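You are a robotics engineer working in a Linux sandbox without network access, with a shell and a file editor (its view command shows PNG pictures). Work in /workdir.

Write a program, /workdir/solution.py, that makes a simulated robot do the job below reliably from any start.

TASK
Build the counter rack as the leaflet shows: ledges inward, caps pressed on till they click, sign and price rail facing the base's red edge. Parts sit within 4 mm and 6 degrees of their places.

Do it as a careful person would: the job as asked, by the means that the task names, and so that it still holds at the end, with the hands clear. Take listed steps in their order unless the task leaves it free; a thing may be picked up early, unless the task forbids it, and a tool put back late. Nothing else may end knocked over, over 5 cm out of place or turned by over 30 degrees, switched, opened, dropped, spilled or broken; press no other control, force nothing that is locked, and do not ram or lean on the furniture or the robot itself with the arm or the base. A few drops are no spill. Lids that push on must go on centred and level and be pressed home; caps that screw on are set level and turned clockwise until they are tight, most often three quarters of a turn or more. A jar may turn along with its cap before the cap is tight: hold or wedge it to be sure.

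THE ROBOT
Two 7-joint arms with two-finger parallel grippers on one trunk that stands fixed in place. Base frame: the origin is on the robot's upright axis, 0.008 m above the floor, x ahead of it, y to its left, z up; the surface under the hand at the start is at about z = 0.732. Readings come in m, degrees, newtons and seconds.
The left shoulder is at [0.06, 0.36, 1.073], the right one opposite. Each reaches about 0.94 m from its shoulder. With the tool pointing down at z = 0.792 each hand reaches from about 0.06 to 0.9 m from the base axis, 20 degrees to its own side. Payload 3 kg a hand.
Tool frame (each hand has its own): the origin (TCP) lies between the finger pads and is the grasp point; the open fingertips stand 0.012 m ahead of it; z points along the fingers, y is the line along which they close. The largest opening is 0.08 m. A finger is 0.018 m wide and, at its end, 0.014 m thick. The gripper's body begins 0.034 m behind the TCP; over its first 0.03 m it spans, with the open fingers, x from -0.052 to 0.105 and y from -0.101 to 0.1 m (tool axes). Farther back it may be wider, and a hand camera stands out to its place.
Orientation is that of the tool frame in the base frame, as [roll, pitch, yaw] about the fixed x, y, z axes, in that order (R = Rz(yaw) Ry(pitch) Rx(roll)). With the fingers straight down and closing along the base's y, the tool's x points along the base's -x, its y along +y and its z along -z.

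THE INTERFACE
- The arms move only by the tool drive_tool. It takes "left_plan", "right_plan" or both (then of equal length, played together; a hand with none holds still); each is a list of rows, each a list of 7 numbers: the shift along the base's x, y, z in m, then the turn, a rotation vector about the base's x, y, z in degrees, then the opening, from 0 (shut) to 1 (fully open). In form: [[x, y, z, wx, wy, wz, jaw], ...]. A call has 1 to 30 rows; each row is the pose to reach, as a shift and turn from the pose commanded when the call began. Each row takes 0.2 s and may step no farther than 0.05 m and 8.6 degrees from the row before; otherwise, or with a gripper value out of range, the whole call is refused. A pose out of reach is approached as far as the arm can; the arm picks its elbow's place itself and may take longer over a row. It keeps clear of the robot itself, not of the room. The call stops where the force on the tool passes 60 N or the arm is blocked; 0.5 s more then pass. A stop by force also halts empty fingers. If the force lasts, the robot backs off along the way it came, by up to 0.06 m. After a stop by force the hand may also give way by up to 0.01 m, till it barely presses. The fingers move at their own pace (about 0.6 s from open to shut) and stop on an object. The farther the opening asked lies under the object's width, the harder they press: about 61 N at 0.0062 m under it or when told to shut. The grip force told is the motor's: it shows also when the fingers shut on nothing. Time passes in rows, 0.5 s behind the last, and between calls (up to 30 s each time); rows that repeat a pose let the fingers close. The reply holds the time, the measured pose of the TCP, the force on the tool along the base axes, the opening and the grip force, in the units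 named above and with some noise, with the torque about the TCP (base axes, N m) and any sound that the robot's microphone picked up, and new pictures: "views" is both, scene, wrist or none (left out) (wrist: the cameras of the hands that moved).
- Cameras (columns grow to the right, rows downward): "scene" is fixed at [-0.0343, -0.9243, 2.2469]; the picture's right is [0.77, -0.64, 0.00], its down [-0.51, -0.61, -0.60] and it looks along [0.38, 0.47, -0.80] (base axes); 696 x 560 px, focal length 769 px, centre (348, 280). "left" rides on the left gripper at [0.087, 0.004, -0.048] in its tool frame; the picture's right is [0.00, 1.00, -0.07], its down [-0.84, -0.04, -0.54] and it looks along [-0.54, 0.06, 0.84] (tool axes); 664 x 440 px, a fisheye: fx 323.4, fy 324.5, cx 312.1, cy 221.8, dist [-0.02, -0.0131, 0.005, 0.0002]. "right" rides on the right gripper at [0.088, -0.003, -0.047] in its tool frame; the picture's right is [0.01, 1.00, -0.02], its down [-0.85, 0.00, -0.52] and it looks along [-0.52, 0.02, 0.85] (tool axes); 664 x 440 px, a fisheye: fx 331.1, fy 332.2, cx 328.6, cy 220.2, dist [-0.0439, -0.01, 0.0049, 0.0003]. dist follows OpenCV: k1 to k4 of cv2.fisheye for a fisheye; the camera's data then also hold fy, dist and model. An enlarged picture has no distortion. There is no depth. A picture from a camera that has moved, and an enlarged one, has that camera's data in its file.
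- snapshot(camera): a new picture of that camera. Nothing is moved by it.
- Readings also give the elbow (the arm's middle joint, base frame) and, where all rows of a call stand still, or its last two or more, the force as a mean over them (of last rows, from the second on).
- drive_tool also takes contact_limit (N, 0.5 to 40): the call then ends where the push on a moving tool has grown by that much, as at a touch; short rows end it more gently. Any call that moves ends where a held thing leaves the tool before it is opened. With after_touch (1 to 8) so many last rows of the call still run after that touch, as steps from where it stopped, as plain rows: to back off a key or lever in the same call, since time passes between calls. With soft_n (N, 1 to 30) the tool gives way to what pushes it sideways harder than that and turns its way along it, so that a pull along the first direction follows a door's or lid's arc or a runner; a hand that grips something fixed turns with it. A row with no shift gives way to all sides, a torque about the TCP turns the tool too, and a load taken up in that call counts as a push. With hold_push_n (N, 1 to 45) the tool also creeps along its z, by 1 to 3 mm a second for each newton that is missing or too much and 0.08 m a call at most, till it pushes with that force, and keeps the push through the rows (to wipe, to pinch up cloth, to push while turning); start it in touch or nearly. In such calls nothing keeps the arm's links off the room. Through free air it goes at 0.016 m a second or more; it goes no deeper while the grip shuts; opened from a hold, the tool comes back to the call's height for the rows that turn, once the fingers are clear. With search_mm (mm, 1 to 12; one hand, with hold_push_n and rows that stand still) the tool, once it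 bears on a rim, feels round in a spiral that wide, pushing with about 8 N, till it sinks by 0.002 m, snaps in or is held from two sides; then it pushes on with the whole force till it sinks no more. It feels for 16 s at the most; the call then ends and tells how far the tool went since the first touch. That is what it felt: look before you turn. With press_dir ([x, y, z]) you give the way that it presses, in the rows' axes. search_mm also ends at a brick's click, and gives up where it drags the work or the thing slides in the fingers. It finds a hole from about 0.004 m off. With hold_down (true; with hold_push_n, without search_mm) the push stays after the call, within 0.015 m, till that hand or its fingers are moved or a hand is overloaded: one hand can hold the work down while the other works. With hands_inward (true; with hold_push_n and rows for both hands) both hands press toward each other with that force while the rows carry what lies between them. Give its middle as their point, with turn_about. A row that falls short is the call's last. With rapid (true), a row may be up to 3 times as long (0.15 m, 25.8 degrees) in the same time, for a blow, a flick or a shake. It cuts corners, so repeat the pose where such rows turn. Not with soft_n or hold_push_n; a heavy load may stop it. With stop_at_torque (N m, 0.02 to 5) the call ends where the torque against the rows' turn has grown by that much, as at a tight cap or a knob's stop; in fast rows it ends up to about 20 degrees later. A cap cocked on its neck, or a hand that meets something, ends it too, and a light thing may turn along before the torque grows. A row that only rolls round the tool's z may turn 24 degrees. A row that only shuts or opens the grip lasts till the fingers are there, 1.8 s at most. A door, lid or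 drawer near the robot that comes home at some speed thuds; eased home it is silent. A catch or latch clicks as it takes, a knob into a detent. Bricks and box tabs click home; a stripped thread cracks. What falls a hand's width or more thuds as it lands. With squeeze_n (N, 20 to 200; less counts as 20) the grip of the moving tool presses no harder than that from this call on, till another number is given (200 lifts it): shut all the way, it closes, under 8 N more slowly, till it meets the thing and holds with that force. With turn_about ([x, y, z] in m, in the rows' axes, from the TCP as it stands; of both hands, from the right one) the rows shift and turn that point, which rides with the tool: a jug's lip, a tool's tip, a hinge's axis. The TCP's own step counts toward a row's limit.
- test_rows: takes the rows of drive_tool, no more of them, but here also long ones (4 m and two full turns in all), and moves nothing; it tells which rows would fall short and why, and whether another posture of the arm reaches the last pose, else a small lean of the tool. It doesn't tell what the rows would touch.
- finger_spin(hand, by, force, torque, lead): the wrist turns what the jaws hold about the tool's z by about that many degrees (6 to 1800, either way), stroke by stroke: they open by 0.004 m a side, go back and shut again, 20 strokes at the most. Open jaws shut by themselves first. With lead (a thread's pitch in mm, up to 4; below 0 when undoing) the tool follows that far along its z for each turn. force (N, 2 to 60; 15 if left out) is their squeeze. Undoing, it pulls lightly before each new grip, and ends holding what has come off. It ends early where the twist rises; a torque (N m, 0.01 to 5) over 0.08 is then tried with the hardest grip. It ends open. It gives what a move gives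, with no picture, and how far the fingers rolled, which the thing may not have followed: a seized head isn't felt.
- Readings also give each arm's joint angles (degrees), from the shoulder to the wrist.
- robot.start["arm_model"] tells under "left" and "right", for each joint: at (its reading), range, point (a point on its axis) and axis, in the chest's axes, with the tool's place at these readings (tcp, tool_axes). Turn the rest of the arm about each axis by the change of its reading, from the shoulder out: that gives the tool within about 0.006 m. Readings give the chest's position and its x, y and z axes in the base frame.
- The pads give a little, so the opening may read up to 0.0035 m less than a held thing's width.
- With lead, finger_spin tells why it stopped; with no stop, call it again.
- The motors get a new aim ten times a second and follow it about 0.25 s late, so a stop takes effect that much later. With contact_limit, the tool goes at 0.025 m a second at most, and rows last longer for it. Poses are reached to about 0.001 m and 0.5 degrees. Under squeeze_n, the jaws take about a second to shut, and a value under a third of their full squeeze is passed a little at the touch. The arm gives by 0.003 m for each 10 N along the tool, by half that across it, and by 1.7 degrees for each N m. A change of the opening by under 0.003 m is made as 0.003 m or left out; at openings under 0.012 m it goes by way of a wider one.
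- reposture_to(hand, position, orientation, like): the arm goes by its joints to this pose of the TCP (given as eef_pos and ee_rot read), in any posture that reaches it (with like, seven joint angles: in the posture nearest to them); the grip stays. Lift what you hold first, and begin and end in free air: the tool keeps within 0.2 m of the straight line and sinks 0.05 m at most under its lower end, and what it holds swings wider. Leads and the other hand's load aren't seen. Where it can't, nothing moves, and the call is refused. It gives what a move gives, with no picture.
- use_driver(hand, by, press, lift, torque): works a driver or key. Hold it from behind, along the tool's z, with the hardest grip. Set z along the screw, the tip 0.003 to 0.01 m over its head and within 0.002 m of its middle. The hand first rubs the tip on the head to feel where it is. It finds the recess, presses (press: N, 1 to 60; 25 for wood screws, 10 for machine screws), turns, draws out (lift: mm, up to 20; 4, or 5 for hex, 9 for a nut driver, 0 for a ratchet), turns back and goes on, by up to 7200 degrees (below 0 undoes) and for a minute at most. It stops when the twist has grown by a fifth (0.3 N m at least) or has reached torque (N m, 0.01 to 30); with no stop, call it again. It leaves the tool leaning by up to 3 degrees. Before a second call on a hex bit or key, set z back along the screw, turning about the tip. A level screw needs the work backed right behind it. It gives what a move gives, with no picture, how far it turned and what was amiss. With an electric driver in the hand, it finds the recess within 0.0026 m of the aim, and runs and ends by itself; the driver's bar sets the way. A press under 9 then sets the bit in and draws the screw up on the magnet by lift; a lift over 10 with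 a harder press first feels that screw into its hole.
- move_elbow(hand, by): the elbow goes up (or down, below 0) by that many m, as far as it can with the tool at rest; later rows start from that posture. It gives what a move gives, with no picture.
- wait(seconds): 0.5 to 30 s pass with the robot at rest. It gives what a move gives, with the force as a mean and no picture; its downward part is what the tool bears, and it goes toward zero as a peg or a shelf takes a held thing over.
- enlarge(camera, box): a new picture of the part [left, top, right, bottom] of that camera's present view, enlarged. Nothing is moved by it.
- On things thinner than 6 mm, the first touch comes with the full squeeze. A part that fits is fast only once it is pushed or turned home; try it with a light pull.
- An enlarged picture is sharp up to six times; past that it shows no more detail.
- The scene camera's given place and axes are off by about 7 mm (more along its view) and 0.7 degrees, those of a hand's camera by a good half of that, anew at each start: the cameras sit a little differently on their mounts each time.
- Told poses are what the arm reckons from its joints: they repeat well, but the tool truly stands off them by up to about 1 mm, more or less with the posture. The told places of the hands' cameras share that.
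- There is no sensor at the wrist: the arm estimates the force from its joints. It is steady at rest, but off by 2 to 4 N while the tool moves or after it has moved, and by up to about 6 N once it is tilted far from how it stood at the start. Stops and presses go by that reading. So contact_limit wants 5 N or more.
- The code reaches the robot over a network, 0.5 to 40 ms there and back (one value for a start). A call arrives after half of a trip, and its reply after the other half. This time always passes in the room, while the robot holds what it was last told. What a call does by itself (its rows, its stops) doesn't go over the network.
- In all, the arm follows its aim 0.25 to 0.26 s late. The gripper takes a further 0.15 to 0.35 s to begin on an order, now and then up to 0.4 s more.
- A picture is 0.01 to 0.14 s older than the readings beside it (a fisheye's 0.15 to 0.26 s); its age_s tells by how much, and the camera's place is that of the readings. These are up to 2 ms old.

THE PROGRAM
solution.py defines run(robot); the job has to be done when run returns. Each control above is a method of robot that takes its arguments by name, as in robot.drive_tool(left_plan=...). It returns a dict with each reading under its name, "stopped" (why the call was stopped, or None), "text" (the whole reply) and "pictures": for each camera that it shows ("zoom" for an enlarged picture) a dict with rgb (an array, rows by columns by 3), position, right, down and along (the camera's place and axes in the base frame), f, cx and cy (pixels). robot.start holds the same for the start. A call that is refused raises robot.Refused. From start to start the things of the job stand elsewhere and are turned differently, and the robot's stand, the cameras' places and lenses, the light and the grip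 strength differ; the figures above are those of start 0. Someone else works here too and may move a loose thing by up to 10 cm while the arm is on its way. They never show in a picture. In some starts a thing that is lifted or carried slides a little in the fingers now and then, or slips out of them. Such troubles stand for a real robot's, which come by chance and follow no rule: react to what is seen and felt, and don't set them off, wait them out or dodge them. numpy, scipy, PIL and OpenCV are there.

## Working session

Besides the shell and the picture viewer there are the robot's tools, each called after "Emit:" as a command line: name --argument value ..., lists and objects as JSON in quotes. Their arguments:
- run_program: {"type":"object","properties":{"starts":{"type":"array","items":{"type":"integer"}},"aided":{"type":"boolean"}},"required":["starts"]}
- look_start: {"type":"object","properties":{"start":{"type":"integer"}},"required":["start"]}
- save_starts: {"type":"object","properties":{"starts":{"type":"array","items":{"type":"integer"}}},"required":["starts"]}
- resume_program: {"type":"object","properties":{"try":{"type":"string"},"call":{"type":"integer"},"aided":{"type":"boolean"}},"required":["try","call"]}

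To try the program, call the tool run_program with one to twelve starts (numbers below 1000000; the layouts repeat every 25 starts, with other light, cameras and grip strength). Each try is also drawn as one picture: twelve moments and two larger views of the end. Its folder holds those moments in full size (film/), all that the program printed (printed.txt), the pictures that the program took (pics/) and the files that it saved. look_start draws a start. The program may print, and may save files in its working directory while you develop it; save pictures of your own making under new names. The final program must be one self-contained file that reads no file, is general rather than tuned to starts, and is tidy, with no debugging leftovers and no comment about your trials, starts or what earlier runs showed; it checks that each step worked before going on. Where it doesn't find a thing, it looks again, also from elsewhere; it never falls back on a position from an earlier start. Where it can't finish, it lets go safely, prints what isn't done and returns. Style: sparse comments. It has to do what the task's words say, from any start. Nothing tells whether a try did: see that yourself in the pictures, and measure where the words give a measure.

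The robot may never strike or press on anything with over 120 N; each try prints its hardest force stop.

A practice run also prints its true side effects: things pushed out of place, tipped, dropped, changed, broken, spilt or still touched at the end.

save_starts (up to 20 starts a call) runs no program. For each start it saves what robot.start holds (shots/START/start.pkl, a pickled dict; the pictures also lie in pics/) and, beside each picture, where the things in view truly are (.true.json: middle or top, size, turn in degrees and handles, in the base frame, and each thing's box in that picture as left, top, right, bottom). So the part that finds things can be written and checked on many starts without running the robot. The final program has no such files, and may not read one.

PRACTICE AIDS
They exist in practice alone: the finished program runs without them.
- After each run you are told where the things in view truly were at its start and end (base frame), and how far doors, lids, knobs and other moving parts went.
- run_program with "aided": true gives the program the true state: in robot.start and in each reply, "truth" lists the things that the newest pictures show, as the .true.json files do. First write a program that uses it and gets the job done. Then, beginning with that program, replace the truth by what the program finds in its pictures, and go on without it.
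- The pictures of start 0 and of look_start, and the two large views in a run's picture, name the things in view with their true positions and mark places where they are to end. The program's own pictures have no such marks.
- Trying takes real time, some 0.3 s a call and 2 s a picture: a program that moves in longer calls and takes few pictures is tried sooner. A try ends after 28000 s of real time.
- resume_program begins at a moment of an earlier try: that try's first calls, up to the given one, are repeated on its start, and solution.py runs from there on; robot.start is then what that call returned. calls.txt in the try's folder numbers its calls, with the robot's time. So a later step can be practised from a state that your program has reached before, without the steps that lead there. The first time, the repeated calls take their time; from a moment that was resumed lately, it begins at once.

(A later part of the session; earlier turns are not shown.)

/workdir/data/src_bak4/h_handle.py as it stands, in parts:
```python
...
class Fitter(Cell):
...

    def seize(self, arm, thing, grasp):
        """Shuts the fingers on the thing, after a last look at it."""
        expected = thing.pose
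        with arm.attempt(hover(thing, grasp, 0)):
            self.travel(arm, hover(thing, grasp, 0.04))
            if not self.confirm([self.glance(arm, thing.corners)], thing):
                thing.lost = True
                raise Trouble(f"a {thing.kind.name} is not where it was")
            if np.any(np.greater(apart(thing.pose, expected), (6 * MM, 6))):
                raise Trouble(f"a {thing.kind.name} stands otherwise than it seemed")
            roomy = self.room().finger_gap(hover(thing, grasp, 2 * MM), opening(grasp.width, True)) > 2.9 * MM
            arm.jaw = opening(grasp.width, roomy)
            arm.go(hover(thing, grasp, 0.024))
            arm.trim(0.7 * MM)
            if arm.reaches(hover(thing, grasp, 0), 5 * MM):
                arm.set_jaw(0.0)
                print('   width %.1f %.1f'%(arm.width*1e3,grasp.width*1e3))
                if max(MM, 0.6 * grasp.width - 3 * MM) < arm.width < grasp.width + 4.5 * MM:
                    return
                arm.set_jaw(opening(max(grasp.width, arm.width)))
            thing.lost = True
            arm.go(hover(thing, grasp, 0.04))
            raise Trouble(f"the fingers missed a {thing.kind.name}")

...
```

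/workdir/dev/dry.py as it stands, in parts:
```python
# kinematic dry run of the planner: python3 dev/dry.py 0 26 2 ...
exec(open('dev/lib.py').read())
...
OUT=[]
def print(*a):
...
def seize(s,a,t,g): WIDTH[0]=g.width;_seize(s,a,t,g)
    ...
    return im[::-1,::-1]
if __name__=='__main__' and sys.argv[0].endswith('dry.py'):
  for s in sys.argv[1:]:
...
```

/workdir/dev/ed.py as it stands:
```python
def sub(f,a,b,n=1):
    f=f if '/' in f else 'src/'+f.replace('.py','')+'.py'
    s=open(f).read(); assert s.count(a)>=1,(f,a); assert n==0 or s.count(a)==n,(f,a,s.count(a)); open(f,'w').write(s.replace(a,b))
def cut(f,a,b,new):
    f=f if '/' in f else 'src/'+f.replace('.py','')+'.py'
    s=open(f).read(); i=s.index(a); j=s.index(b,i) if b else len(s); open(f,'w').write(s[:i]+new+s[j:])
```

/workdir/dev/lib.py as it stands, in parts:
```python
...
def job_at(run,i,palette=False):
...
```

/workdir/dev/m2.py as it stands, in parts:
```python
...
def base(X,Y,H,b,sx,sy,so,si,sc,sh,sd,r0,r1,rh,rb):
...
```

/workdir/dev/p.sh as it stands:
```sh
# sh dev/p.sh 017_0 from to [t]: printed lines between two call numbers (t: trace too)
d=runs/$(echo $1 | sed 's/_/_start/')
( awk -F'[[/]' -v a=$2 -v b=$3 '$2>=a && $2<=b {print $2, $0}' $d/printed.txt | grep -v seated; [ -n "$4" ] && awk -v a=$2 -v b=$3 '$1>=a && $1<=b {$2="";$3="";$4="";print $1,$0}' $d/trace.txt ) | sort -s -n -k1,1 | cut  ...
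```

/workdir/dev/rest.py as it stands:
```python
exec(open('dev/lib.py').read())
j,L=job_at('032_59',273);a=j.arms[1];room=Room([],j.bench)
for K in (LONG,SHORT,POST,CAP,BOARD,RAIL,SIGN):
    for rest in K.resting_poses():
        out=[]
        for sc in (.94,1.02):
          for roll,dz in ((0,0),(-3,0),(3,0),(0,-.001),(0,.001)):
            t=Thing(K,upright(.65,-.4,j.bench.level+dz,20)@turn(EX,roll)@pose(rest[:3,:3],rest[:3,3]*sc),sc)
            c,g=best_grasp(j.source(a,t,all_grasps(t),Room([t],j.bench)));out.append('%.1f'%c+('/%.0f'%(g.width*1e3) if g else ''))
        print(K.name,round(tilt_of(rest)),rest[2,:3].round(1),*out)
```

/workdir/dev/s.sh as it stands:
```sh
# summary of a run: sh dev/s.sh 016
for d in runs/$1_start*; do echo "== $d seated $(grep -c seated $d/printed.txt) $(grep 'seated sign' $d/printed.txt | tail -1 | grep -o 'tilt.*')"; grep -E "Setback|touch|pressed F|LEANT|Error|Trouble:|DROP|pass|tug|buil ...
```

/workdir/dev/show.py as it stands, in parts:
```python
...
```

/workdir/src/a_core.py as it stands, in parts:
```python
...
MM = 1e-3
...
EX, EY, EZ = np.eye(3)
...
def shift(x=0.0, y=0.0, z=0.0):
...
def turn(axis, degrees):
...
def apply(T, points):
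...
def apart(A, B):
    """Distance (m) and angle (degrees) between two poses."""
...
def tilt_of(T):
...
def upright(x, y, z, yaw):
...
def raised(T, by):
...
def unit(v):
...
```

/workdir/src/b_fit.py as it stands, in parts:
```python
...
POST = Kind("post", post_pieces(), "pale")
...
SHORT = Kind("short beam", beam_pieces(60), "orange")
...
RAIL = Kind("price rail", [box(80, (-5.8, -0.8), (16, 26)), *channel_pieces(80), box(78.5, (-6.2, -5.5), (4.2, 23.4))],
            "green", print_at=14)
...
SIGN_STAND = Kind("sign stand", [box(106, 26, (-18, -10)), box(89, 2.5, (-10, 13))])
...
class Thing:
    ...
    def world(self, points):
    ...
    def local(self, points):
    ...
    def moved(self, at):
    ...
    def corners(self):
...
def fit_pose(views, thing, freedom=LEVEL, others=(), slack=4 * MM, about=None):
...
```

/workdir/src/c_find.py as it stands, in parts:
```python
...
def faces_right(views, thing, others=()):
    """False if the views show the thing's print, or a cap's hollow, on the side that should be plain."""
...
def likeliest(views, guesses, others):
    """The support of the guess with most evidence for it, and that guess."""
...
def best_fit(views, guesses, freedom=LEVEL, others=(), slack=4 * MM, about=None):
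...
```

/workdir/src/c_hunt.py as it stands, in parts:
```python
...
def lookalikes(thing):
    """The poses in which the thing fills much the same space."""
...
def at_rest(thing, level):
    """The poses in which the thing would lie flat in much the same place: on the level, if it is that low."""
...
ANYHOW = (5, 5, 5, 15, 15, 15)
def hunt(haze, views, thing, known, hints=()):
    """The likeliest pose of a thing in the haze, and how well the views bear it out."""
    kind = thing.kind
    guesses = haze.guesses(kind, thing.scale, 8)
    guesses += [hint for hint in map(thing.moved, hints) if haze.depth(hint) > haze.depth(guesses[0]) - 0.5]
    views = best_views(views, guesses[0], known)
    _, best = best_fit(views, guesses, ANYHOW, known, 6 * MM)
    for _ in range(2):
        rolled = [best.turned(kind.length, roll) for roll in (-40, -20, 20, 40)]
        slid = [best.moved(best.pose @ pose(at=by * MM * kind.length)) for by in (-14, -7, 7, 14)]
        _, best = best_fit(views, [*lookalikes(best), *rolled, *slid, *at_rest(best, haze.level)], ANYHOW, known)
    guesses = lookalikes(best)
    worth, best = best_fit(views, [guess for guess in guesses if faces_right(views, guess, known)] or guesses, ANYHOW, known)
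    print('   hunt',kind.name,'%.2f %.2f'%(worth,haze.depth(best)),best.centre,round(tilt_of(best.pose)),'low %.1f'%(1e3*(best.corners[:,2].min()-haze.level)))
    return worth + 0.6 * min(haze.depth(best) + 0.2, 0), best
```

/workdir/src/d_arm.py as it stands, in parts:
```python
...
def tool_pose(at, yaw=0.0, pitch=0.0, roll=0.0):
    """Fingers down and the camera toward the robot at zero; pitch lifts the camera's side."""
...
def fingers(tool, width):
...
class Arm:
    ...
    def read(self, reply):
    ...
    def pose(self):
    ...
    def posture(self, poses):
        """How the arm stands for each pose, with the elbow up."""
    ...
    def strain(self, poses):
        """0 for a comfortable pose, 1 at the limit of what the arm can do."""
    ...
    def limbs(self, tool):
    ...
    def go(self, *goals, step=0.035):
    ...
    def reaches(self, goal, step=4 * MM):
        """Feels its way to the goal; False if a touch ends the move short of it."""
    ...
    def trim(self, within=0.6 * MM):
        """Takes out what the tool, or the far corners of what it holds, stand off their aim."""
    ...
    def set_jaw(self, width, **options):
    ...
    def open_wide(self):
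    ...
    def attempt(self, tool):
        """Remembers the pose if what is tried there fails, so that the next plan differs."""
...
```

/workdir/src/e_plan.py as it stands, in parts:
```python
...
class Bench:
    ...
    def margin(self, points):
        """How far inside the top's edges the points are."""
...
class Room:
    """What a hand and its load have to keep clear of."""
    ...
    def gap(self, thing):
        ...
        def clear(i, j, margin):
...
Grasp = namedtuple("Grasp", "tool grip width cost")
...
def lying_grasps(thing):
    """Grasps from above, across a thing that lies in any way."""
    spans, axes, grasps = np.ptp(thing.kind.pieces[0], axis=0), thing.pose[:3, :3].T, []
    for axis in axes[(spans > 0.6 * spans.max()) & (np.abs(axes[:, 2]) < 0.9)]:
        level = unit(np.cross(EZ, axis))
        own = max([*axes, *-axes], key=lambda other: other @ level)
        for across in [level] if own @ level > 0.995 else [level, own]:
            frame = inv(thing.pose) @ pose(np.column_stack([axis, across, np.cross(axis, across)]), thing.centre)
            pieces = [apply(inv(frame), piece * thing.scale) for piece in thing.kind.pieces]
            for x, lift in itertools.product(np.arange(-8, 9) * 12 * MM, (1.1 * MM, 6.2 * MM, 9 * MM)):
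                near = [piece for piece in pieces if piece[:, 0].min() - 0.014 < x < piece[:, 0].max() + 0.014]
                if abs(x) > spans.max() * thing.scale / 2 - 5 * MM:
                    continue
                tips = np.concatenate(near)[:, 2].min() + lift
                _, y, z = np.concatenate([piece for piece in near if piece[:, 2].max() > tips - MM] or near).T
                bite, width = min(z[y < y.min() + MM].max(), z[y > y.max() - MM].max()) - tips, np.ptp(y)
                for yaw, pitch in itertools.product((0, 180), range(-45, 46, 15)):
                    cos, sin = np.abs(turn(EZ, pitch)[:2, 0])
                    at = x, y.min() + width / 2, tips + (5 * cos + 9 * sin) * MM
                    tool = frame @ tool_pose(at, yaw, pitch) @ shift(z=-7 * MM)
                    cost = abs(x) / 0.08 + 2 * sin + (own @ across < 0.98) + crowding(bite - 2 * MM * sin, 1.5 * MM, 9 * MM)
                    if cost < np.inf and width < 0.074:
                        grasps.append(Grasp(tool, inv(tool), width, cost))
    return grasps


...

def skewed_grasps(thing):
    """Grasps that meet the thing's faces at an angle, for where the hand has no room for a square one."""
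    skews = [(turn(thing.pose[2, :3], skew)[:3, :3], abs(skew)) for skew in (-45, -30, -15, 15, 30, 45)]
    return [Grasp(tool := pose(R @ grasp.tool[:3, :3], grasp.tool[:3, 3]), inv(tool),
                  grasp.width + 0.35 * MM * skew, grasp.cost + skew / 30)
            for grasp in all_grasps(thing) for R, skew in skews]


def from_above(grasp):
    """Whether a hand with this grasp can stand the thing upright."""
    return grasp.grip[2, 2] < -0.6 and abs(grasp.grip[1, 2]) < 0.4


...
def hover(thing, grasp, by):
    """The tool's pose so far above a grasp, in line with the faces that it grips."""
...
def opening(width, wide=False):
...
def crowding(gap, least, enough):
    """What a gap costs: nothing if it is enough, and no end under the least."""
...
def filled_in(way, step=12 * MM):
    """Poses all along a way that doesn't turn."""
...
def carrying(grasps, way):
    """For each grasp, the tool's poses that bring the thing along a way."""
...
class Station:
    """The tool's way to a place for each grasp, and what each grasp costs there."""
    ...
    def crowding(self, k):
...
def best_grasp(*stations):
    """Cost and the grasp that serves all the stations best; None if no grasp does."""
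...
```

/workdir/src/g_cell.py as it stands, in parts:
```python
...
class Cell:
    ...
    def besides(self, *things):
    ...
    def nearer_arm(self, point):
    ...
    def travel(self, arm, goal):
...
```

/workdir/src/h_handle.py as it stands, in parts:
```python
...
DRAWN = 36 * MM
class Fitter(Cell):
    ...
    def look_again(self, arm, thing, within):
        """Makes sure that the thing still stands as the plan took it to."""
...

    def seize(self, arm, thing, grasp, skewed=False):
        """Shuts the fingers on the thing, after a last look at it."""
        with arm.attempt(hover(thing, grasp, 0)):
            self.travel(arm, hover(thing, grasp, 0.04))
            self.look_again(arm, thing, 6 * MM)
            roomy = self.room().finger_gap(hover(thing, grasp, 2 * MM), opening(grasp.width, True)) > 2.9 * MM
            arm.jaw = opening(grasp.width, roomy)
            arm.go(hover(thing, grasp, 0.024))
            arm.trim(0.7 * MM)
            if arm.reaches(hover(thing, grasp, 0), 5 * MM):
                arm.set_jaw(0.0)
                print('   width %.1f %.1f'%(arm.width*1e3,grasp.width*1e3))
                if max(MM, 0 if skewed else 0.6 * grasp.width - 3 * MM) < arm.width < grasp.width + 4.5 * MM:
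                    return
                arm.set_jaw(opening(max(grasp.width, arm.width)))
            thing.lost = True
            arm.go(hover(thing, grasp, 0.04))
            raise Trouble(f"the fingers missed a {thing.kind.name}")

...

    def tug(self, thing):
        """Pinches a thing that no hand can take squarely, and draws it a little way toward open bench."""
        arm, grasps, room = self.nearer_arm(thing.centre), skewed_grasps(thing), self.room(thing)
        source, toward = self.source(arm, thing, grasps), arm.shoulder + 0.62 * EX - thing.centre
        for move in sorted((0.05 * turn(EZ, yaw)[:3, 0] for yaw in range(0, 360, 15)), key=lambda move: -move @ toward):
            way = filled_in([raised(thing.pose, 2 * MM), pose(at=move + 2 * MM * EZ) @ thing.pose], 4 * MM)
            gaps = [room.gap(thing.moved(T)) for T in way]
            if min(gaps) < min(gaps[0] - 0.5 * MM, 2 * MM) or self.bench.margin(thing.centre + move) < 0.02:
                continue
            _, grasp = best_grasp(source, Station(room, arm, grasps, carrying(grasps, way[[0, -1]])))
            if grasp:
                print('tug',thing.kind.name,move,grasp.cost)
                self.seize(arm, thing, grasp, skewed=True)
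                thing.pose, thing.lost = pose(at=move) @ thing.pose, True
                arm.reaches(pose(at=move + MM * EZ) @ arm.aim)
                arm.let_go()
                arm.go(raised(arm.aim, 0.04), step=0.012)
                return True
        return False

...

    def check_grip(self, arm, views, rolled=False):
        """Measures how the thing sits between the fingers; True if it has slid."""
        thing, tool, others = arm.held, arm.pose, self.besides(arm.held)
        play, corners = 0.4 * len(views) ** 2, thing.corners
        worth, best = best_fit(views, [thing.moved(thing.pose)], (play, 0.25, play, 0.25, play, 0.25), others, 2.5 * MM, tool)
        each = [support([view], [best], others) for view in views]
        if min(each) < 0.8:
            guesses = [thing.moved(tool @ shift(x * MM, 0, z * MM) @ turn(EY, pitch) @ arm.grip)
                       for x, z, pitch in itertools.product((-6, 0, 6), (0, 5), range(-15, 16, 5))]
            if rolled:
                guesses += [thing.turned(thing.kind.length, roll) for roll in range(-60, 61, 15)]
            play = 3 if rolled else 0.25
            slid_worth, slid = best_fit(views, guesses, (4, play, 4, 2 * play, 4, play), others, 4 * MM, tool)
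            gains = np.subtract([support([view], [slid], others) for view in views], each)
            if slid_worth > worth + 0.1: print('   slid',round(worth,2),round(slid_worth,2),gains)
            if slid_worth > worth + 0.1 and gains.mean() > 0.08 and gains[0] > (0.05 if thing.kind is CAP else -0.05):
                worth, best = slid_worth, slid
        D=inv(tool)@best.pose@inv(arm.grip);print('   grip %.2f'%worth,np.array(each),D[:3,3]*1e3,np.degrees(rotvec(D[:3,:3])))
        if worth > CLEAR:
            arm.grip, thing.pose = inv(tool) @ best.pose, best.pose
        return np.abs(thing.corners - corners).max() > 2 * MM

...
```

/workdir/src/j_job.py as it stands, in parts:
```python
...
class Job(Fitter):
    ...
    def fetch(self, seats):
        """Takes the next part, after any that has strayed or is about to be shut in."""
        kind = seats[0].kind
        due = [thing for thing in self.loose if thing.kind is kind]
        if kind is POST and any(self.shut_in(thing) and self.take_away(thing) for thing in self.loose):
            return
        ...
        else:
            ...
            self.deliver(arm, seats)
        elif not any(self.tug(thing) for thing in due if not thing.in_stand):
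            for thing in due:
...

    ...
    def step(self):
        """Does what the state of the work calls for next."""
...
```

```bash
cd /workdir && export OMP_NUM_THREADS=1; cat > /tmp/e.py <<'E'
exec(open('dev/ed.py').read())
sub('e_plan','''            for x, lift in itertools.product(np.arange(-8, 9) * 12 * MM, (1.1 * MM, 6.2 * MM, 9 * MM)):
                near = [piece for piece in pieces if piece[:, 0].min() - 0.014 < x < piece[:, 0].max() + 0.014]
                if abs(x) > spans.max() * thing.scale / 2 - 5 * MM:
                    continue
''','''            for x, lift in itertools.product(spots, (1.1 * MM, 6.2 * MM, 9 * MM)):
                near = [piece for piece in pieces if piece[:, 0].min() - 0.0115 < x < piece[:, 0].max() + 0.0115]
''')
sub('e_plan','''    for axis in axes[(spans > 0.6''','''    end = spans.max() * thing.scale / 2 - 3 * MM
    spots = np.linspace(-end, end, 2 * int(end / 0.012) + 1) if end > 0.012 else [0]
    for axis in axes[(spans > 0.6''')
sub('e_plan','''                    cost = abs(x) / 0.08 + 2 * sin + (own @ across < 0.98) + crowding(bite - 2 * MM * sin, 1.5 * MM, 9 * MM)
''','''                    cost = abs(x) / 0.08 + (abs(x) == end) + 2 * sin + (own @ across < 0.98)
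                    cost += 1.7 * crowding(bite - 2 * MM * sin, 0, 9 * MM)
''')
cut('e_plan','def skewed_grasps','def from_above','''def hooks(thing, direction, width, asides):
    """Tool poses with the fingertips behind a thing's top, or failing that on it, to draw it in a direction."""
    heading, found = np.degrees(np.arctan2(direction[1], direction[0])), []
    frame = upright(*thing.centre, heading)
    points = apply(inv(frame), thing.world(thing.kind.skin))
    for aside in asides:
        x, _, z = points[np.abs(points[:, 1] - aside) < 0.018].T
        if not len(x):
            continue
        edge = np.array([x[z > z.max() - 1.5 * MM].min(), aside, z.max()])
        for (behind, depth, cost), yaw, lean, camera in itertools.product(
                ((3.5, 9, 0), (3.5, 5, 1), (3, 3, 2), (-6, 4, 4)), range(-30, 31, 15), range(0, 61, 10), (0, 180)):
            face = tool_pose(edge - behind * MM * EX, yaw, -lean)
            tool = inv(thing.pose) @ frame @ face @ shift(9 * MM, 0, (depth - 12) * MM) @ turn(EZ, camera)
            found.append(Grasp(tool, inv(tool), width, cost + abs(aside) / 0.03 + lean / 30 + abs(yaw) * (0.03 + 4 * width)))
    return found


''')
cut('h_handle','    def tug(self','    def check_grip','''    def rake(self, thing, move, riders, width=0.0, asides=(0, -0.03, 0.03, -0.06, 0.06, -0.09, 0.09)):
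        """Draws a thing along with the fingertips, and with it the riders; False if the hand has no room for it."""
        arm, room = self.nearer_arm(thing.centre), self.room(thing)
        grasps = hooks(thing, move, width, asides)
        way = [raised(thing.pose, 0.05), thing.pose, pose(at=move + 3.5 * MM * unit(move)) @ thing.pose]
        _, hook = best_grasp(Station(room, arm, grasps, carrying(grasps, way[:2])),
                             Station(self.room(*riders), arm, grasps, carrying(grasps, way[1:])))
        if not hook:
            return False
        ((above, hooked, drawn),) = carrying([hook], way)
        print('rake',thing.kind.name,move*1e3,hooked[:3,3],hooked[:3,2],hooked[:3,0],round(hook.cost,1))
        with arm.attempt(hooked):
            arm.open_wide()
            self.travel(arm, above)
            self.look_again(arm, thing, 3 * MM)
            arm.set_jaw(opening(width))
            arm.trim()
            arm.reaches(hooked)
            if apart(arm.pose, hooked)[0] < 7 * MM:
                arm.go(hooked)
                arm.reaches(drawn, 2 * MM)
                for rider in riders:
                    rider.pose = pose(at=move) @ rider.pose
            arm.go(pose(at=-2 * MM * unit(move)) @ arm.aim, raised(arm.aim, 0.05), step=0.012)
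            self.look_again(arm, thing, 0.015)
        return True

    def draw_clear(self, thing):
        """Draws a thing that no hand can take a little way toward open bench; False if there is no way to."""
        room = Room(self.besides(thing))
        toward = self.nearer_arm(thing.centre).shoulder + 0.62 * EX - thing.centre
        headings = sorted((turn(EZ, yaw)[:3, 0] for yaw in range(0, 360, 15)), key=lambda heading: -heading @ toward)
        for move in (length * heading for length in (0.07, 0.035) for heading in headings):
            way = filled_in([raised(thing.pose, 2 * MM), pose(at=move + 2 * MM * EZ) @ thing.pose], 4 * MM)
            gaps = [room.gap(thing.moved(T)) for T in way]
            free = min(gaps) >= min(gaps[0] - 0.5 * MM, 2 * MM) and self.bench.margin(thing.centre + move) > 0.02
            if free and self.rake(thing, move, [thing]):
                return True
        return False

    def draw_stand(self):
        """Draws the stand of the sign a little nearer, by the price rail in it; False if it can come no nearer."""
        riders = [thing for thing in self.things if thing.kind is SIGN_STAND or thing.kind is not POST and thing.in_stand]
        room = Room(self.besides(*riders))
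        for rail in (thing for thing in riders if thing.kind is RAIL):
            inward = unit(rail.pose[:3, 1] * rail.local(self.nearer_arm(rail.centre).shoulder)[1] * (1, 1, 0))
            for length in np.arange(DRAWN - (rail.pose - rail.home)[:3, 3] @ inward, 0.012, -4 * MM):
                if all(room.gap(rider.moved(pose(at=length * inward) @ rider.pose)) > 3 * MM for rider in riders):
                    return self.rake(rail, length * inward, riders, 0.045, [0])
        return False

''')
sub('h_handle','def seize(self, arm, thing, grasp, skewed=False)','def seize(self, arm, thing, grasp)')
sub('h_handle','0 if skewed else 0.6','0.6')
sub('j_job','self.tug(thing)','self.draw_clear(thing)')
sub('c_hunt','''    _, best = best_fit(views, guesses, ANYHOW, known, 6 * MM)
''','''
    def best_of(guesses, slack=4 * MM):
        for guess in guesses:
            fit_pose(views, guess, ANYHOW, known, slack)
        return likeliest(views, [k for k in guesses if k.corners[:, 2].min() > haze.level - 4 * MM] or guesses, known)

    _, best = best_of(guesses, 6 * MM)
''')
sub('c_hunt','best_fit(views, [*lookalikes(best), *rolled, *slid, *at_rest(best, haze.level)], ANYHOW, known)','best_of([*lookalikes(best), *rolled, *slid, *at_rest(best, haze.level)])')
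sub('c_hunt','best_fit(views, [guess for guess in guesses if faces_right(views, guess, known)] or guesses, ANYHOW, known)','best_of([guess for guess in guesses if faces_right(views, guess, known)] or guesses)')
sub('dev/dry.py',"'draw'","'rake'")
sub('dev/s.sh',"tug","rake|slid")
E
python3 /tmp/e.py; python3 dev/rest.py | grep -vE "^(post|cap)"; cat > dev/t.py <<'E'
src=open('dev/dry.py').read();exec(src[:src.index("if __name__")])
for r,i in (('032_58',157),('032_59',273),('032_57',303)):
    j,L=job_at(r,i);OUT.clear();t0=time.time()
    n=len(j.rack.things)
    try:
        for _ in range(6):
            if len(j.rack.things)==n: j.step()
    except Trouble as e: OUT.append(str(e))
    builtins.print(r,time.time()-t0,*OUT,sep='\n  ')
E
python3 dev/t.py; grep -n -E "no hand|DROP sign|hunt sign|take sign" runs/032_start57/printed.txt | head
```

```text
long beam 0 [0. 0. 1.] 0.3/5 0.3/5 0.3/5 0.3/5 0.3/5 0.5/5 0.5/5 0.5/5 0.5/5 0.5/5
long beam 90 [0. 1. 0.] 0.6/3 0.6/3 0.2/3 0.6/3 0.6/3 0.2/3 0.2/3 0.0/3 0.2/3 0.2/3
long beam 118 [ 0.  -0.9 -0.5] 7.7/21 inf 6.7/22 inf 5.9/21 7.5/23 inf 6.5/24 inf 5.8/23
short beam 0 [0. 0. 1.] 0.0/5 0.0/5 0.0/5 0.0/5 0.0/5 0.0/5 0.0/5 0.0/5 0.0/5 0.0/5
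short beam 90 [0. 1. 0.] 0.6/3 0.6/3 0.2/3 0.6/3 0.6/3 0.2/3 0.2/3 0.0/3 0.2/3 0.2/3
short beam 118 [ 0.  -0.9 -0.5] 7.1/21 inf 6.2/22 inf 5.4/21 6.9/23 inf 5.9/24 inf 5.2/23
board 0 [0. 0. 1.] 0.0/11 0.0/11 0.0/11 0.0/11 0.0/11 0.0/12 0.0/12 0.0/12 0.0/12 0.0/12
board 180 [ 0.  0. -1.] inf inf inf inf inf inf inf inf inf inf
price rail 0 [0. 0. 1.] 0.9/5 0.9/5 0.9/5 0.9/5 0.9/5 0.4/5 0.4/5 0.4/5 0.4/5 0.4/5
price rail 90 [0. 1. 0.] 2.8/15 3.0/16 2.6/15 2.8/15 2.1/24 2.1/16 2.5/17 1.8/16 2.1/16 1.8/27
price rail 90 [ 0. -1.  0.] 1.2/24 1.5/25 1.2/25 1.2/24 0.5/24 0.7/27 1.0/27 0.7/27 0.7/27 0.5/27
price rail 123 [ 0.  -0.8 -0.6] 5.6/26 6.1/26 inf inf 3.9/26 5.4/29 5.9/28 inf inf 3.7/29
sign 0 [0. 0. 1.] 0.0/4 0.0/4 0.0/4 0.0/4 0.0/4 0.2/4 0.2/4 0.2/4 0.2/4 0.2/4
sign 94 [ 0.   1.  -0.1] 3.8/15 4.1/15 4.3/15 3.8/15 3.0/62 4.0/17 4.5/67 4.8/16 4.0/17 2.8/68
sign 94 [ 0.  -1.  -0.1] 3.8/15 4.3/15 4.1/15 3.8/15 3.0/62 4.0/17 4.8/16 4.5/67 4.0/17 2.8/68
562:[1454/292] take sign left [0.92 0.28 0.79] 0 [-14.65  -2.39  67.27] [ 0.16  0.34 -0.93]
566:[1468/293] DROP sign 4 [0.84 0.16 0.91]
569:[1486/297]    hunt sign 0.94 0.38 [0.83 0.19 0.75] 91 low -0.2
570:[1497/300]    hunt sign 0.87 0.51 [0.83 0.19 0.75] 95 low -0.4
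581:[1519/304] Setback: no hand can take a sign
582:[1536/308]    hunt sign 0.93 0.34 [0.83 0.19 0.75] 92 low -1.0
583:[1546/311]    hunt sign 0.88 0.48 [0.83 0.19 0.75] 95 low -0.7
594:[1567/315] Setback: no hand can take a sign
595:[1584/319]    hunt sign 0.93 0.44 [0.83 0.19 0.75] 92 low -1.0
596:[1594/322]    hunt sign 0.89 0.56 [0.83 0.19 0.75] 95 low -0.7Traceback (most recent call last):
  File "/workdir/dev/t.py", line 7, in <module>
    if len(j.rack.things)==n: j.step()
                              ~~~~~~^^
  File "src/j_job.py", line 229, in step
    self.search(max(self.lost, key=lambda thing: thing.radius))
    ~~~~~~~~~~~^^^^^^^^^^^^^^^^^^^^^^^^^^^^^^^^^^^^^^^^^^^^^^^^
  File "src/g_cell.py", line 205, in search
    if not self.recognise(views, thing, Chart(spot - 0.3, spot + 0.3, 3 * MM)):
           ~~~~~~~~~~~~~~^^^^^^^^^^^^^^^^^^^^^^^^^^^^^^^^^^^^^^^^^^^^^^^^^^^^^
  File "src/g_cell.py", line 219, in recognise
    worth, seen = hunt(Haze(self.palette, chart, views, thing.kind, known), views, thing, known, hints)
                       ~~~~^^^^^^^^^^^^^^^^^^^^^^^^^^^^^^^^^^^^^^^^^^^^^^^
  File "src/c_hunt.py", line 57, in __init__
    self.step, self.level = chart.step, palette.bench.level
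                                        ^^^^^^^^^^^^^
AttributeError: 'bool' object has no attribute 'bench'
```

```bash
cd /workdir && export OMP_NUM_THREADS=1; cat > /tmp/e.py <<'E'
exec(open('dev/ed.py').read())
sub('c_hunt','''    return worth + 0.6''','''    best.pose = raised(best.pose, max(haze.level - best.corners[:, 2].min(), 0))
    return worth + 0.6''')
sub('h_handle','if arm.reaches(hover(thing, grasp, 0), 5 * MM):','if arm.reaches(hover(thing, grasp, -0.8 * MM * (tilt_of(thing.pose) > 8)), 5 * MM):')
E
python3 /tmp/e.py; cat > dev/t.py <<'E'
src=open('dev/dry.py').read();exec(src[:src.index("if __name__")])
for r,i in (('032_58',156),('032_59',272),('032_57',303)):
    j,L=job_at(r,i);OUT.clear();t0=time.time()
    for t in j.loose: t.pose=raised(t.pose,max(j.bench.level-t.corners[:,2].min(),0))
    n=len(j.rack.things)
    try:
        for _ in range(6):
            if len(j.rack.things)==n: j.step()
    except Trouble as e: OUT.append(str(e))
    builtins.print(r,time.time()-t0,*OUT,sep='\n  ')
E
python3 dev/t.py; S=440 python3 dev/show.py 032_57:294,297,298
```

```text
032_58
  50.896056175231934
  no hand can take a short beam
032_59
  13.960206270217896
  take long beam right [ 0.67 -0.42  0.75] 120 [-104.07   -4.52    9.66] [-0.    0.87  0.5 ]
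  pass [0.64 0.24 0.94] [-0.45  0.79 -0.43] [-0.26 -0.93 -0.28] [36.71  0.   21.28]
  mount upper rear beam left
032_57
  6.0143609046936035
  take sign left [0.83 0.19 0.75] 95 [49.18 11.2  30.69] [ 0.5  -0.86  0.08]
  pass [ 0.64 -0.24  1.07] [ 0.37 -0.65 -0.66] [-0.21  0.62 -0.75] [-68.77   0.    60.93]
  mount sign right
```

View /workdir/pics/m1.png

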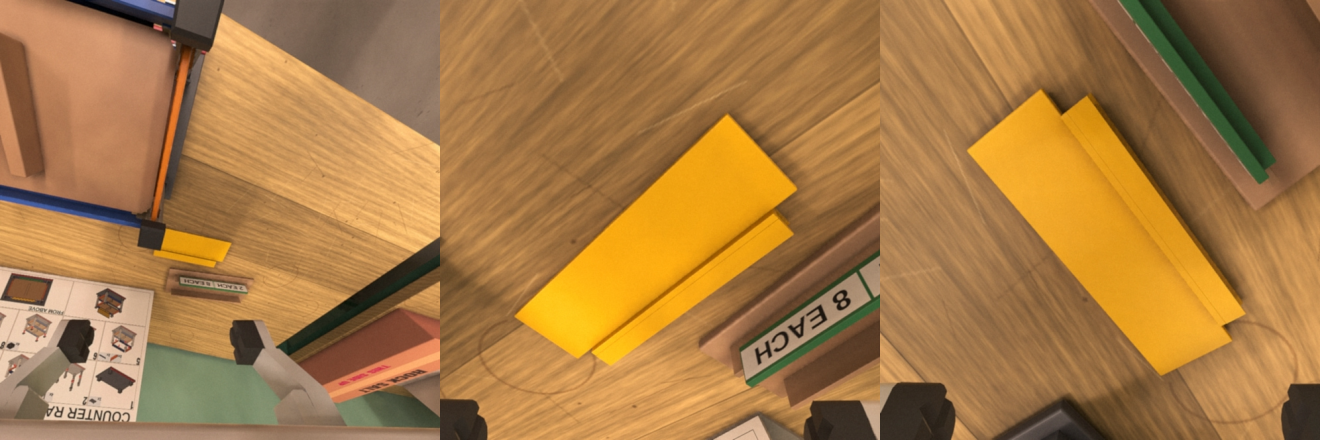

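```bash
cd /workdir && export OMP_NUM_THREADS=1; cat > dev/t.py <<'E'
exec(open('dev/lib.py').read())
j,L=job_at('032_58',156);t=next(t for t in j.loose if t.kind is SHORT);a=j.arms[1];room=j.room(t)
print(j.rack.base.local(t.corners).min(0)*1e3,j.rack.base.local(t.corners).max(0)*1e3)
R=Room(j.besides(t))
for yaw in range(180,360,15):
  for ln in (.07,.035):
    move=ln*turn(EZ,yaw)[:3,0];way=filled_in([raised(t.pose, 2 * MM), pose(at=move + 2 * MM * EZ) @ t.pose], 4 * MM)
    gaps=[R.gap(t.moved(T)) for T in way];print(yaw,ln,'%.1f %.1f'%(gaps[0]*1e3,min(gaps)*1e3),round(j.bench.margin(t.centre+move),3),end=' | ')
print()
for g in hooks(t,-EY,0,[0])[28:42]:
    T=t.pose@g.tool;P=a.posture(T)
    print(T[:3,2],T[:3,0],'strain %.2f'%a.strain(T)[0],'spin %.0f'%P.spin[0],[round(room.gap(p)*1e3,1) for p in [Thing(a.body,T),*a.limbs(T),*fingers(T,.008)]])
E
python3 dev/t.py
```

```text
[ -63.45 -181.23   -0.19] [  57.04 -154.48   15.94]
180 0.07 14.5 14.5 0.057 | 180 0.035 14.5 14.5 0.092 | 195 0.07 14.5 14.5 0.061 | 195 0.035 14.5 14.5 0.094 | 210 0.07 14.5 12.1 0.069 | 210 0.035 14.5 14.5 0.098 | 225 0.07 14.5 -2.1 0.081 | 225 0.035 14.5 14.5 0.104 | 240 0.07 14.5 -2.3 0.096 | 240 0.035 14.5 14.5 0.111 | 255 0.07 14.5 -2.4 0.113 | 255 0.035 14.5 14.5 0.12 | 270 0.07 14.5 -2.4 0.131 | 270 0.035 14.5 14.5 0.129 | 285 0.07 14.5 -2.1 0.149 | 285 0.035 14.5 14.5 0.138 | 300 0.07 14.5 9.9 0.166 | 300 0.035 14.5 14.5 0.146 | 315 0.07 14.5 14.5 0.179 | 315 0.035 14.5 14.5 0.153 | 330 0.07 14.5 14.5 0.19 | 330 0.035 14.5 14.5 0.158 | 345 0.07 14.5 14.5 0.196 | 345 0.035 14.5 14.5 0.161 | 
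[-0.  0. -1.] [-0.  1. -0.] strain 0.90 spin 109 [-23.8, 1.7, -4.1, -4.2, -4.8]
[-0.  0. -1.] [ 0. -1.  0.] strain 0.00 spin -71 [-23.8, 1.7, -4.1, -4.8, -4.2]
[ 0.   -0.17 -0.98] [-0.    0.98 -0.17] strain 1.63 spin 124 [-42.7, -2.1, -8.4, -4.4, -5.0]
[ 0.   -0.17 -0.98] [ 0.   -0.98  0.17] strain 0.00 spin -56 [-42.7, -2.1, -8.4, -5.0, -4.4]
[ 0.   -0.34 -0.94] [-0.    0.94 -0.34] strain 2.11 spin 133 [-27.9, -7.0, -13.7, -4.5, -4.9]
[ 0.   -0.34 -0.94] [ 0.   -0.94  0.34] strain 0.00 spin -47 [-27.9, -7.0, -13.7, -4.9, -4.5]
[ 0.   -0.5  -0.87] [-0.    0.87 -0.5 ] strain 1.99 spin -221 [-25.7, -8.3, -15.0, -4.6, -4.1]
[ 0.   -0.5  -0.87] [ 0.   -0.87  0.5 ] strain 0.00 spin -41 [-25.7, -8.3, -15.0, -4.1, -4.6]
[ 0.   -0.64 -0.77] [-0.    0.77 -0.64] strain 1.80 spin -217 [-25.4, 0.9, -5.9, -3.5, -3.5]
[ 0.   -0.64 -0.77] [ 0.   -0.77  0.64] strain 0.00 spin -37 [-25.4, 0.9, -5.9, -3.5, -3.5]
[ 0.   -0.77 -0.64] [-0.    0.64 -0.77] strain 1.70 spin -215 [-41.6, 16.2, 13.0, -4.6, -4.6]
[ 0.   -0.77 -0.64] [ 0.   -0.64  0.77] strain 0.00 spin -35 [-25.9, 16.2, 13.0, -4.6, -4.6]
[ 0.   -0.87 -0.5 ] [-0.    0.5  -0.87] strain 1.66 spin -214 [-59.7, 20.3, 16.7, -5.5, -5.1]
[ 0.   -0.87 -0.5 ] [ 0.   -0.5   0.87] strain 0.00 spin -34 [-44.3, 20.3, 16.7, -5.1, -5.5]
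```

```bash
cd /workdir && export OMP_NUM_THREADS=1; sed -i 's/face = tool_pose(edge - behind \* MM \* EX, yaw, -lean)/face = tool_pose(edge - behind * MM * EX, yaw, lean)/' src/e_plan.py; cat > dev/t.py <<'E'
src=open('dev/dry.py').read();exec(src[:src.index("if __name__")])
for r,i in (('032_58',156),('032_60',235),('032_60',249)):
    j,L=job_at(r,i);OUT.clear();t0=time.time()
    for t in j.loose: t.pose=raised(t.pose,max(j.bench.level-t.corners[:,2].min(),0))
    n=len(j.rack.things)
    try:
        for _ in range(6):
            if len(j.rack.things)==n: j.step()
    except Trouble as e: OUT.append(str(e))
    builtins.print(r,time.time()-t0,*OUT,sep='\n  ')
E
python3 dev/t.py; echo; for d in runs/01[4678]_* runs/027_* runs/028_* runs/032_*; do grep -B1 -h "slipped out" $d/printed.txt | awk -v d=$d '/DROP/{s=1;next} /slipped/{if(!s)print d,$1,$4,$5; s=0}' | while read a b c e; do n=$(echo $b | tr -d '[' | cut -d/ -f1); echo "$a $c $e $(grep "^$n " $d/trace.txt | cut -d' ' -f5-8) :: $(awk -F'[[/]' -v n=$n '$2<=n && /take |mount|leg|set down|pass/{l=$0} END{print substr(l,1,34)}' $d/printed.txt) :: $n $(awk -F'[[/]' -v n=$n '$2>n && /hunt/{print $4; exit}' $d/printed.txt)"; done; done | sed 's/runs.//'
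```

```text
032_58
  36.055588722229004
  rake short beam [ 35.   -60.62   0.  ] [ 0.67 -0.17  0.77] [-0.43  0.75 -0.5 ] [-0.25  0.43  0.87] 5.0
  take short beam right [ 0.68 -0.24  0.74] 90 [43.52 21.54  1.35] [-0.5  -0.87 -0.  ]
  pass [0.64 0.24 0.94] [ 0.05  0.69 -0.72] [-0.03 -0.72 -0.7 ] [-15.03   0.    20.15]
  mount upper left beam left
032_60
  1.242431640625
  rake price rail [-29.82  19.13  -0.  ] [0.91 0.28 0.79] [ 0.54 -0.35 -0.77] [-0.64  0.41 -0.64] 1.3
  take sign left [0.91 0.28 0.78] 0 [ 1.17 -1.93 67.46] [-0.17  0.28 -0.95]
  mount sign left
032_60
  2.3369834423065186
  rake price rail [-50.11  31.68  -0.  ] [0.93 0.27 0.79] [ 0.65 -0.41 -0.64] [ 0.54 -0.34  0.77] 1.7
  take price rail left [0.87 0.31 0.77] 0 [ 0.   -4.16 29.14] [ 0.    0.14 -0.99]
  mount price rail left

014_start0 post slipped right [0.7512, -0.558, 0.9472] :: [204/51]    leg 1 [ 0.28 -0.57 -0. :: 216 
014_start0 slipped out  ::     stopped = self.drive([T for A, :: raise 
014_start0 slipped out  :: [204/51]    leg 1 [ 0.28 -0.57 -0. :: <run_path>.Trouble: 
014_start9 board slipped left [0.6924, 0.2257, 0.8911] ::     self.insert(arm, seat, symmetr :: 421 
016_start0 post slipped right [0.6347, -0.0342, 0.976] ::   File "solution.py", line 1779, i :: 276 
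016_start0 slipped out  ::     stopped = self.drive([T for A, :: raise 
016_start0 slipped out  ::   File "solution.py", line 1779, i :: <run_path>.Trouble: 
016_start10 board slipped left [0.7007, 0.2259, 0.8] :: <run_path>.Trouble: no hand can ta :: 499 
017_start10 post slipped right [0.749, -0.336, 0.9835] :: [239/46] mount post 2 right :: 241  0.66 -0.25  0.75] 89 low -3.8
017_start2 post slipped right [0.8242, -0.3827, 0.9382] :: [329/57] take post right [ 0.82 -0 :: 338  0.82 -0.38  0.83] 0 low 10.8
017_start2 post slipped right [0.8334, -0.3837, 0.9865] :: [448/82] mount post 4 right :: 449  0.85 -0.38  0.83] 0 low 10.8
017_start2 short beam right [0.6638, -0.0714, 1.015] :: [656/125]    leg 0 [-0.32  0.69 -0 :: 672  0.65 -0.04  0.75] 90 low 11.9
017_start5 cap slipped right [0.6736, -0.2418, 0.9198] :: [756/153] mount cap 1 right :: 758  0.7  -0.29  0.76] 179 low -1.1
017_start5 cap slipped right [0.653, -0.0275, 1.0565] :: [904/185]    leg 1 [-0.75  0.79  8 :: 911  0.65 -0.03  0.92] 89 low 160.3
017_start9 board slipped left [0.6771, 0.3895, 0.8821] :: [742/147] mount upper board left :: 743 0.68 0.39 0.75] 1 low -0.8
018_start10 board slipped left [0.7009, 0.2256, 0.9651] :: [497/103] mount lower board left :: 498 0.7  0.23 0.74] 1 low -1.6
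018_start32 cap slipped right [0.7126, -0.2188, 0.9661] :: [797/170] mount cap 3 right :: 799  0.96 -0.09  0.76] 91 low -0.1
018_start36 long beam right [0.6019, -0.1366, 0.8436] :: [82/23] set down long beam [ 0.64  :: 83  0.6  -0.12  0.75] 72 low -5.2
018_start36 post slipped right [0.5775, 0.051, 0.9887] :: [257/54] mount post 4 right :: 261 0.6  0.08 0.77] 90 low 12.0
018_start36 long beam right [0.5242, -0.3564, 0.9039] :: [1173/260] mount upper rear beam r :: 1174  0.52 -0.35  0.75] 82 low -3.8
027_start134 cap slipped right [0.7178, -0.1583, 0.9793] :: [815/166] mount cap 2 right :: 817  0.72 -0.17  0.75] 2 low -0.3
027_start36 short beam right [0.666, -0.5474, 0.8069] :: [382/79] take short beam right [ 0 :: 391  0.71 -0.55  0.75] 91 low -0.7
028_start111 long beam right [0.5718, -0.1698, 0.8179] :: [112/26] set down long beam [ 0.65 :: 113  0.57 -0.09  0.77] 5 low -0.2
028_start111 post slipped right [0.6364, -0.13, 0.9938] :: [329/66] mount post 4 right :: 332  0.65 -0.17  0.85] 0 low 11.6
028_start111 post slipped right [0.6193, -0.099, 1.0232] :: [412/85] mount post 4 right :: 416  0.55 -0.12  0.78] 115 low -13.0
028_start50 post slipped right [0.6427, -0.1756, 0.9778] :: [279/53] mount post 4 right :: 282  0.65 -0.21  0.82] 0 low -0.4
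028_start50 board slipped left [0.7172, 0.3467, 0.9665] :: [560/115] mount lower board left :: 562 0.72 0.34 0.74] 0 low -0.4
028_start50 cap slipped right [0.6769, -0.1862, 0.9616] :: [897/185] mount cap 3 right :: 899  0.72 -0.22  0.74] 88 low -0.3
028_start52 short beam right [0.675, -0.1696, 0.8721] :: [204/42] set down short beam [ 0.7 :: 206  0.69 -0.17  0.74] 88 low -1.6
028_start52 board slipped left [0.6549, 0.2696, 0.9707] :: [760/157] mount lower board left :: 762 0.65 0.27 0.74] 1 low -2.0
028_start53 post slipped right [0.7718, -0.4132, 0.947] :: [202/38] take post right [ 0.77 -0 :: 216  0.77 -0.41  0.83] 0 low 11.3
028_start53 post slipped right [0.7715, -0.4125, 0.9405] :: [255/48] take post right [ 0.77 -0 :: 268  0.77 -0.41  0.83] 0 low 11.2
028_start53 long beam right [0.6423, -0.2956, 0.7924] :: [607/123] take long beam right [ 0 :: 618  0.62 -0.2   0.75] 72 low 0.2
028_start55 post slipped right [0.8518, -0.3345, 0.9665] :: [329/64] take post right [ 0.85 -0 :: 341  0.85 -0.34  0.85] 0 low 12.0
028_start55 sign slipped left [0.7182, 0.2159, 1.0357] :: [986/201] mount sign left :: 990 0.73 0.24 0.78] 0 low 0.1
028_start56 short beam right [0.7479, -0.2207, 0.9688] :: [633/127] mount upper left beam ri :: 636  0.75 -0.24  0.75] 0 low 0.1
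028_start56 long beam right [0.6684, -0.4588, 0.7977] :: [774/159] take long beam right [ 0 :: 785  0.66 -0.48  0.75] 1 low -0.3
028_start56 board slipped left [0.6475, 0.4409, 0.9745] :: [878/179] mount upper board left :: 880 0.65 0.44 0.75] 1 low -2.0
028_start56 price rail left [0.6637, 0.3371, 0.9437] :: [1133/233] mount price rail left :: 1135 0.75 0.34 0.75] 90 low -1.0
028_start56 price rail left [0.7466, 0.3901, 0.7909] :: [1179/244] take price rail left [0 :: 1188 0.75 0.34 0.75] 90 low -1.2
028_start56 price rail left [0.6911, 0.3449, 0.8541] :: [1237/258] pass [0.64 0.24 0.94] [ :: 1238 0.72 0.31 0.75] 91 low -1.3
032_start152 price rail left [0.5861, -0.0037, 1.0439] :: [1064/217] mount price rail left :: 1069 0.63 0.05 0.9 ] 149 low 143.2
032_start57 long beam right [0.5616, -0.1164, 0.8085] :: [156/36] set down long beam [ 0.64 :: 157  0.56 -0.05  0.75] 0 low -0.6
032_start57 post slipped right [0.7038, -0.2023, 0.9882] :: [393/80] mount post 4 right :: 397  0.83 -0.34  0.76] 92 low -1.3
032_start57 short beam right [0.7247, -0.3247, 0.9282] :: [795/159] pass [0.64 0.24 0.94] [  :: 798  0.78 -0.34  0.75] 92 low -0.9
032_start57 short beam right [0.6466, -0.5372, 0.8846] :: [1071/215] mount upper right beam  :: 1074  0.66 -0.56  0.74] 84 low -3.7
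032_start57 sign slipped left [0.8193, 0.1541, 0.9537] :: [1468/293] mount sign left :: 1470 0.83 0.19 0.75] 91 low -0.2
032_start58 short beam right [0.6214, -0.1698, 0.9729] :: [342/70] mount lower right beam ri :: 345  0.65 -0.18  0.74] 90 low -0.8
032_start59 short beam right [0.8002, -0.2376, 0.7955] :: [144/31] take short beam right [ 0 :: 153  0.8  -0.24  0.74] 84 low -1.7
032_start59 short beam right [0.6922, -0.1615, 0.9788] :: [618/126] mount lower right beam r :: 632  0.66 -0.18  0.74] 90 low -1.2
032_start59 board slipped left [0.6919, 0.2268, 0.9649] :: [884/180] mount lower board left :: 886 0.69 0.22 0.75] 1 low -1.2
032_start59 short beam right [0.8186, -0.2886, 0.7933] :: [981/202] take short beam right [  :: 995  0.82 -0.29  0.75] 2 low -0.6
032_start59 short beam right [0.6574, -0.136, 0.9795] :: [1046/215] mount upper right beam  :: 1048  0.67 -0.19  0.74] 90 low -1.4
032_start60 long beam right [0.6946, -0.1665, 0.9524] :: [473/98] mount lower rear beam rig :: 477  0.69 -0.31  0.74] 92 low -3.4
032_start60 board slipped left [0.7008, 0.226, 0.9623] :: [642/136] mount lower board left :: 644 0.7  0.23 0.74] 1 low -1.2
032_start60 short beam right [0.7525, -0.2271, 0.9639] :: [791/166] mount upper left beam ri :: 794  0.78 -0.28  0.74] 81 low -4.5
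032_start60 price rail left [0.8802, 0.2186, 0.8214] :: [1272/262] take price rail left [0 :: 1286 0.92 0.27 0.77] 2 low 18.1
032_start61 board slipped left [0.6754, 0.3979, 0.9583] :: [771/162] mount upper board left :: 773 0.69 0.4  0.75] 0 low -0.9
032_start61 price rail left [0.6542, 0.1282, 1.0664] :: [1104/224] mount price rail left :: 1108 0.75 0.25 0.75] 91 low -1.1
```

```bash
cd /workdir && export OMP_NUM_THREADS=1; W=125 sh dev/p.sh 032_152 1064 1420 | grep -vE "track|HEARD|rack 0|costs" | head -60; S=330 C=4 python3 dev/show.py price 032_152:224,225,230,231,232,233,238,239
```

```text
[1064/217] mount price rail left
[1067/217] DROP price rail 8 [ 0.6  -0.    1.02]
[1069/217] Setback: a price rail slipped out of the fingers
[1089/221]    hunt price rail 0.62 0.36 [0.63 0.05 0.9 ] 149 low 143.2
[1107/224]    hunt price rail 0.56 0.53 [0.62 0.04 0.9 ] 92 low 146.1
[1125/228] take price rail left [0.62 0.04 0.9 ] 92 [-12.     6.71  12.07] [-0.   -1.    0.04]
[1134/229]    jogged 0.56 0.71 [ 7.01 -6.64]
[1134/229]    confirm price rail 0.56 [0.25 0.4 ] 0.18
[1137/229]    width 24.6 25.2
[1140/230]    slid 0.57 0.78
[1140/230]    grip 0.78 [0.57] [  6.59 -10.17 -14.  ] [-51.05  -1.12  -0.41]
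[1140/230] pass [0.56 0.24 1.07] [-0.2  -0.97 -0.1 ] [-0.12  0.88 -0.46] [55.03 -3.17 29.  ]
[1148/232]    grip 0.61 [0.81 0.46] [ 1.19 -0.37 -0.87] [0.11 0.36 0.09]
[1151/232]    width 0.0 4.8 [ 1.1 -4.5  4.1]
[1156/232] Setback: the other hand missed the price rail
[1175/236] pass [0.56 0.24 1.07] [-0.19 -0.98 -0.11] [ 0.05  0.87 -0.5 ] [67.27 -3.17 29.1 ]
[1183/238]    grip 0.66 [0.78 0.54] [ 0.01  0.72 -0.4 ] [-0.09 -2.14 -0.14]
[1186/238]    width 0.0 4.8 [ 0.7 -4.1  4.3]
[1192/238] Setback: the other hand missed the price rail
[1208/242] pass [0.56 0.24 1.07] [-0.23 -0.97 -0.1 ] [ 0.05  0.87 -0.5 ] [67.27 -3.17 29.1 ]
[1216/244]    grip 0.66 [0.79 0.53] [-0.07  0.16 -0.28] [ 0.03 -2.37 -0.14]
[1219/244]    width 0.0 4.8 [ 0.9 -3.2  4.4]
[1225/244] Setback: the other hand missed the price rail
[1243/248] pass [0.56 0.24 1.07] [-0.27 -0.96 -0.09] [ 0.05  0.87 -0.5 ] [67.27 -3.17 29.1 ]
[1251/250]    slid 0.64 0.77
[1251/250]    grip 0.77 [0.79 0.5 ] [-1.19 -0.79 -1.67] [ 4.5  -8.83 -0.13]
[1254/250]    width 5.9 4.8 [ 0.2 -8.2  1.5]
[1258/250] mount price rail right
[1269/252]    grip 0.54 [0.47 0.61] [0.72 0.33 2.05] [ 0.09 -0.67 -0.15]
[1272/252]    leg 0 [-0.07  0.   -0.04] [ 0.07 -0.    0.06] [-1.   0.  -1.3]
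[1275/254]    grip 0.60 [0.59 0.6 ] [-0.85 -0.03  3.13] [-0.12 -0.96 -0.24]
[1277/254]    touch 1 0 [-1.8 -0.5  0.2] [ 0.29 -0.18  2.67]
[1278/254]    leg 1 [-0.28  0.83  2.52] [-0.15  0.09 -0.25] [-2.  -1.4  4.5]
[1283/256] Setback: the price rail may not sit right
[1303/260] Setback: the price rail does not sit right
[1316/264]    hunt price rail 0.57 -0.78 [0.72 0.21 0.98] 11 low 220.2
[1389/284]    hunt price rail 0.58 -0.99 [0.78 0.69 0.88] 58 low 115.4
[1389/284] Setback: a price rail is nowhere to be seen
[1403/288]    hunt price rail 0.62 -1.41 [0.74 0.2  0.96] 90 low 187.2
```

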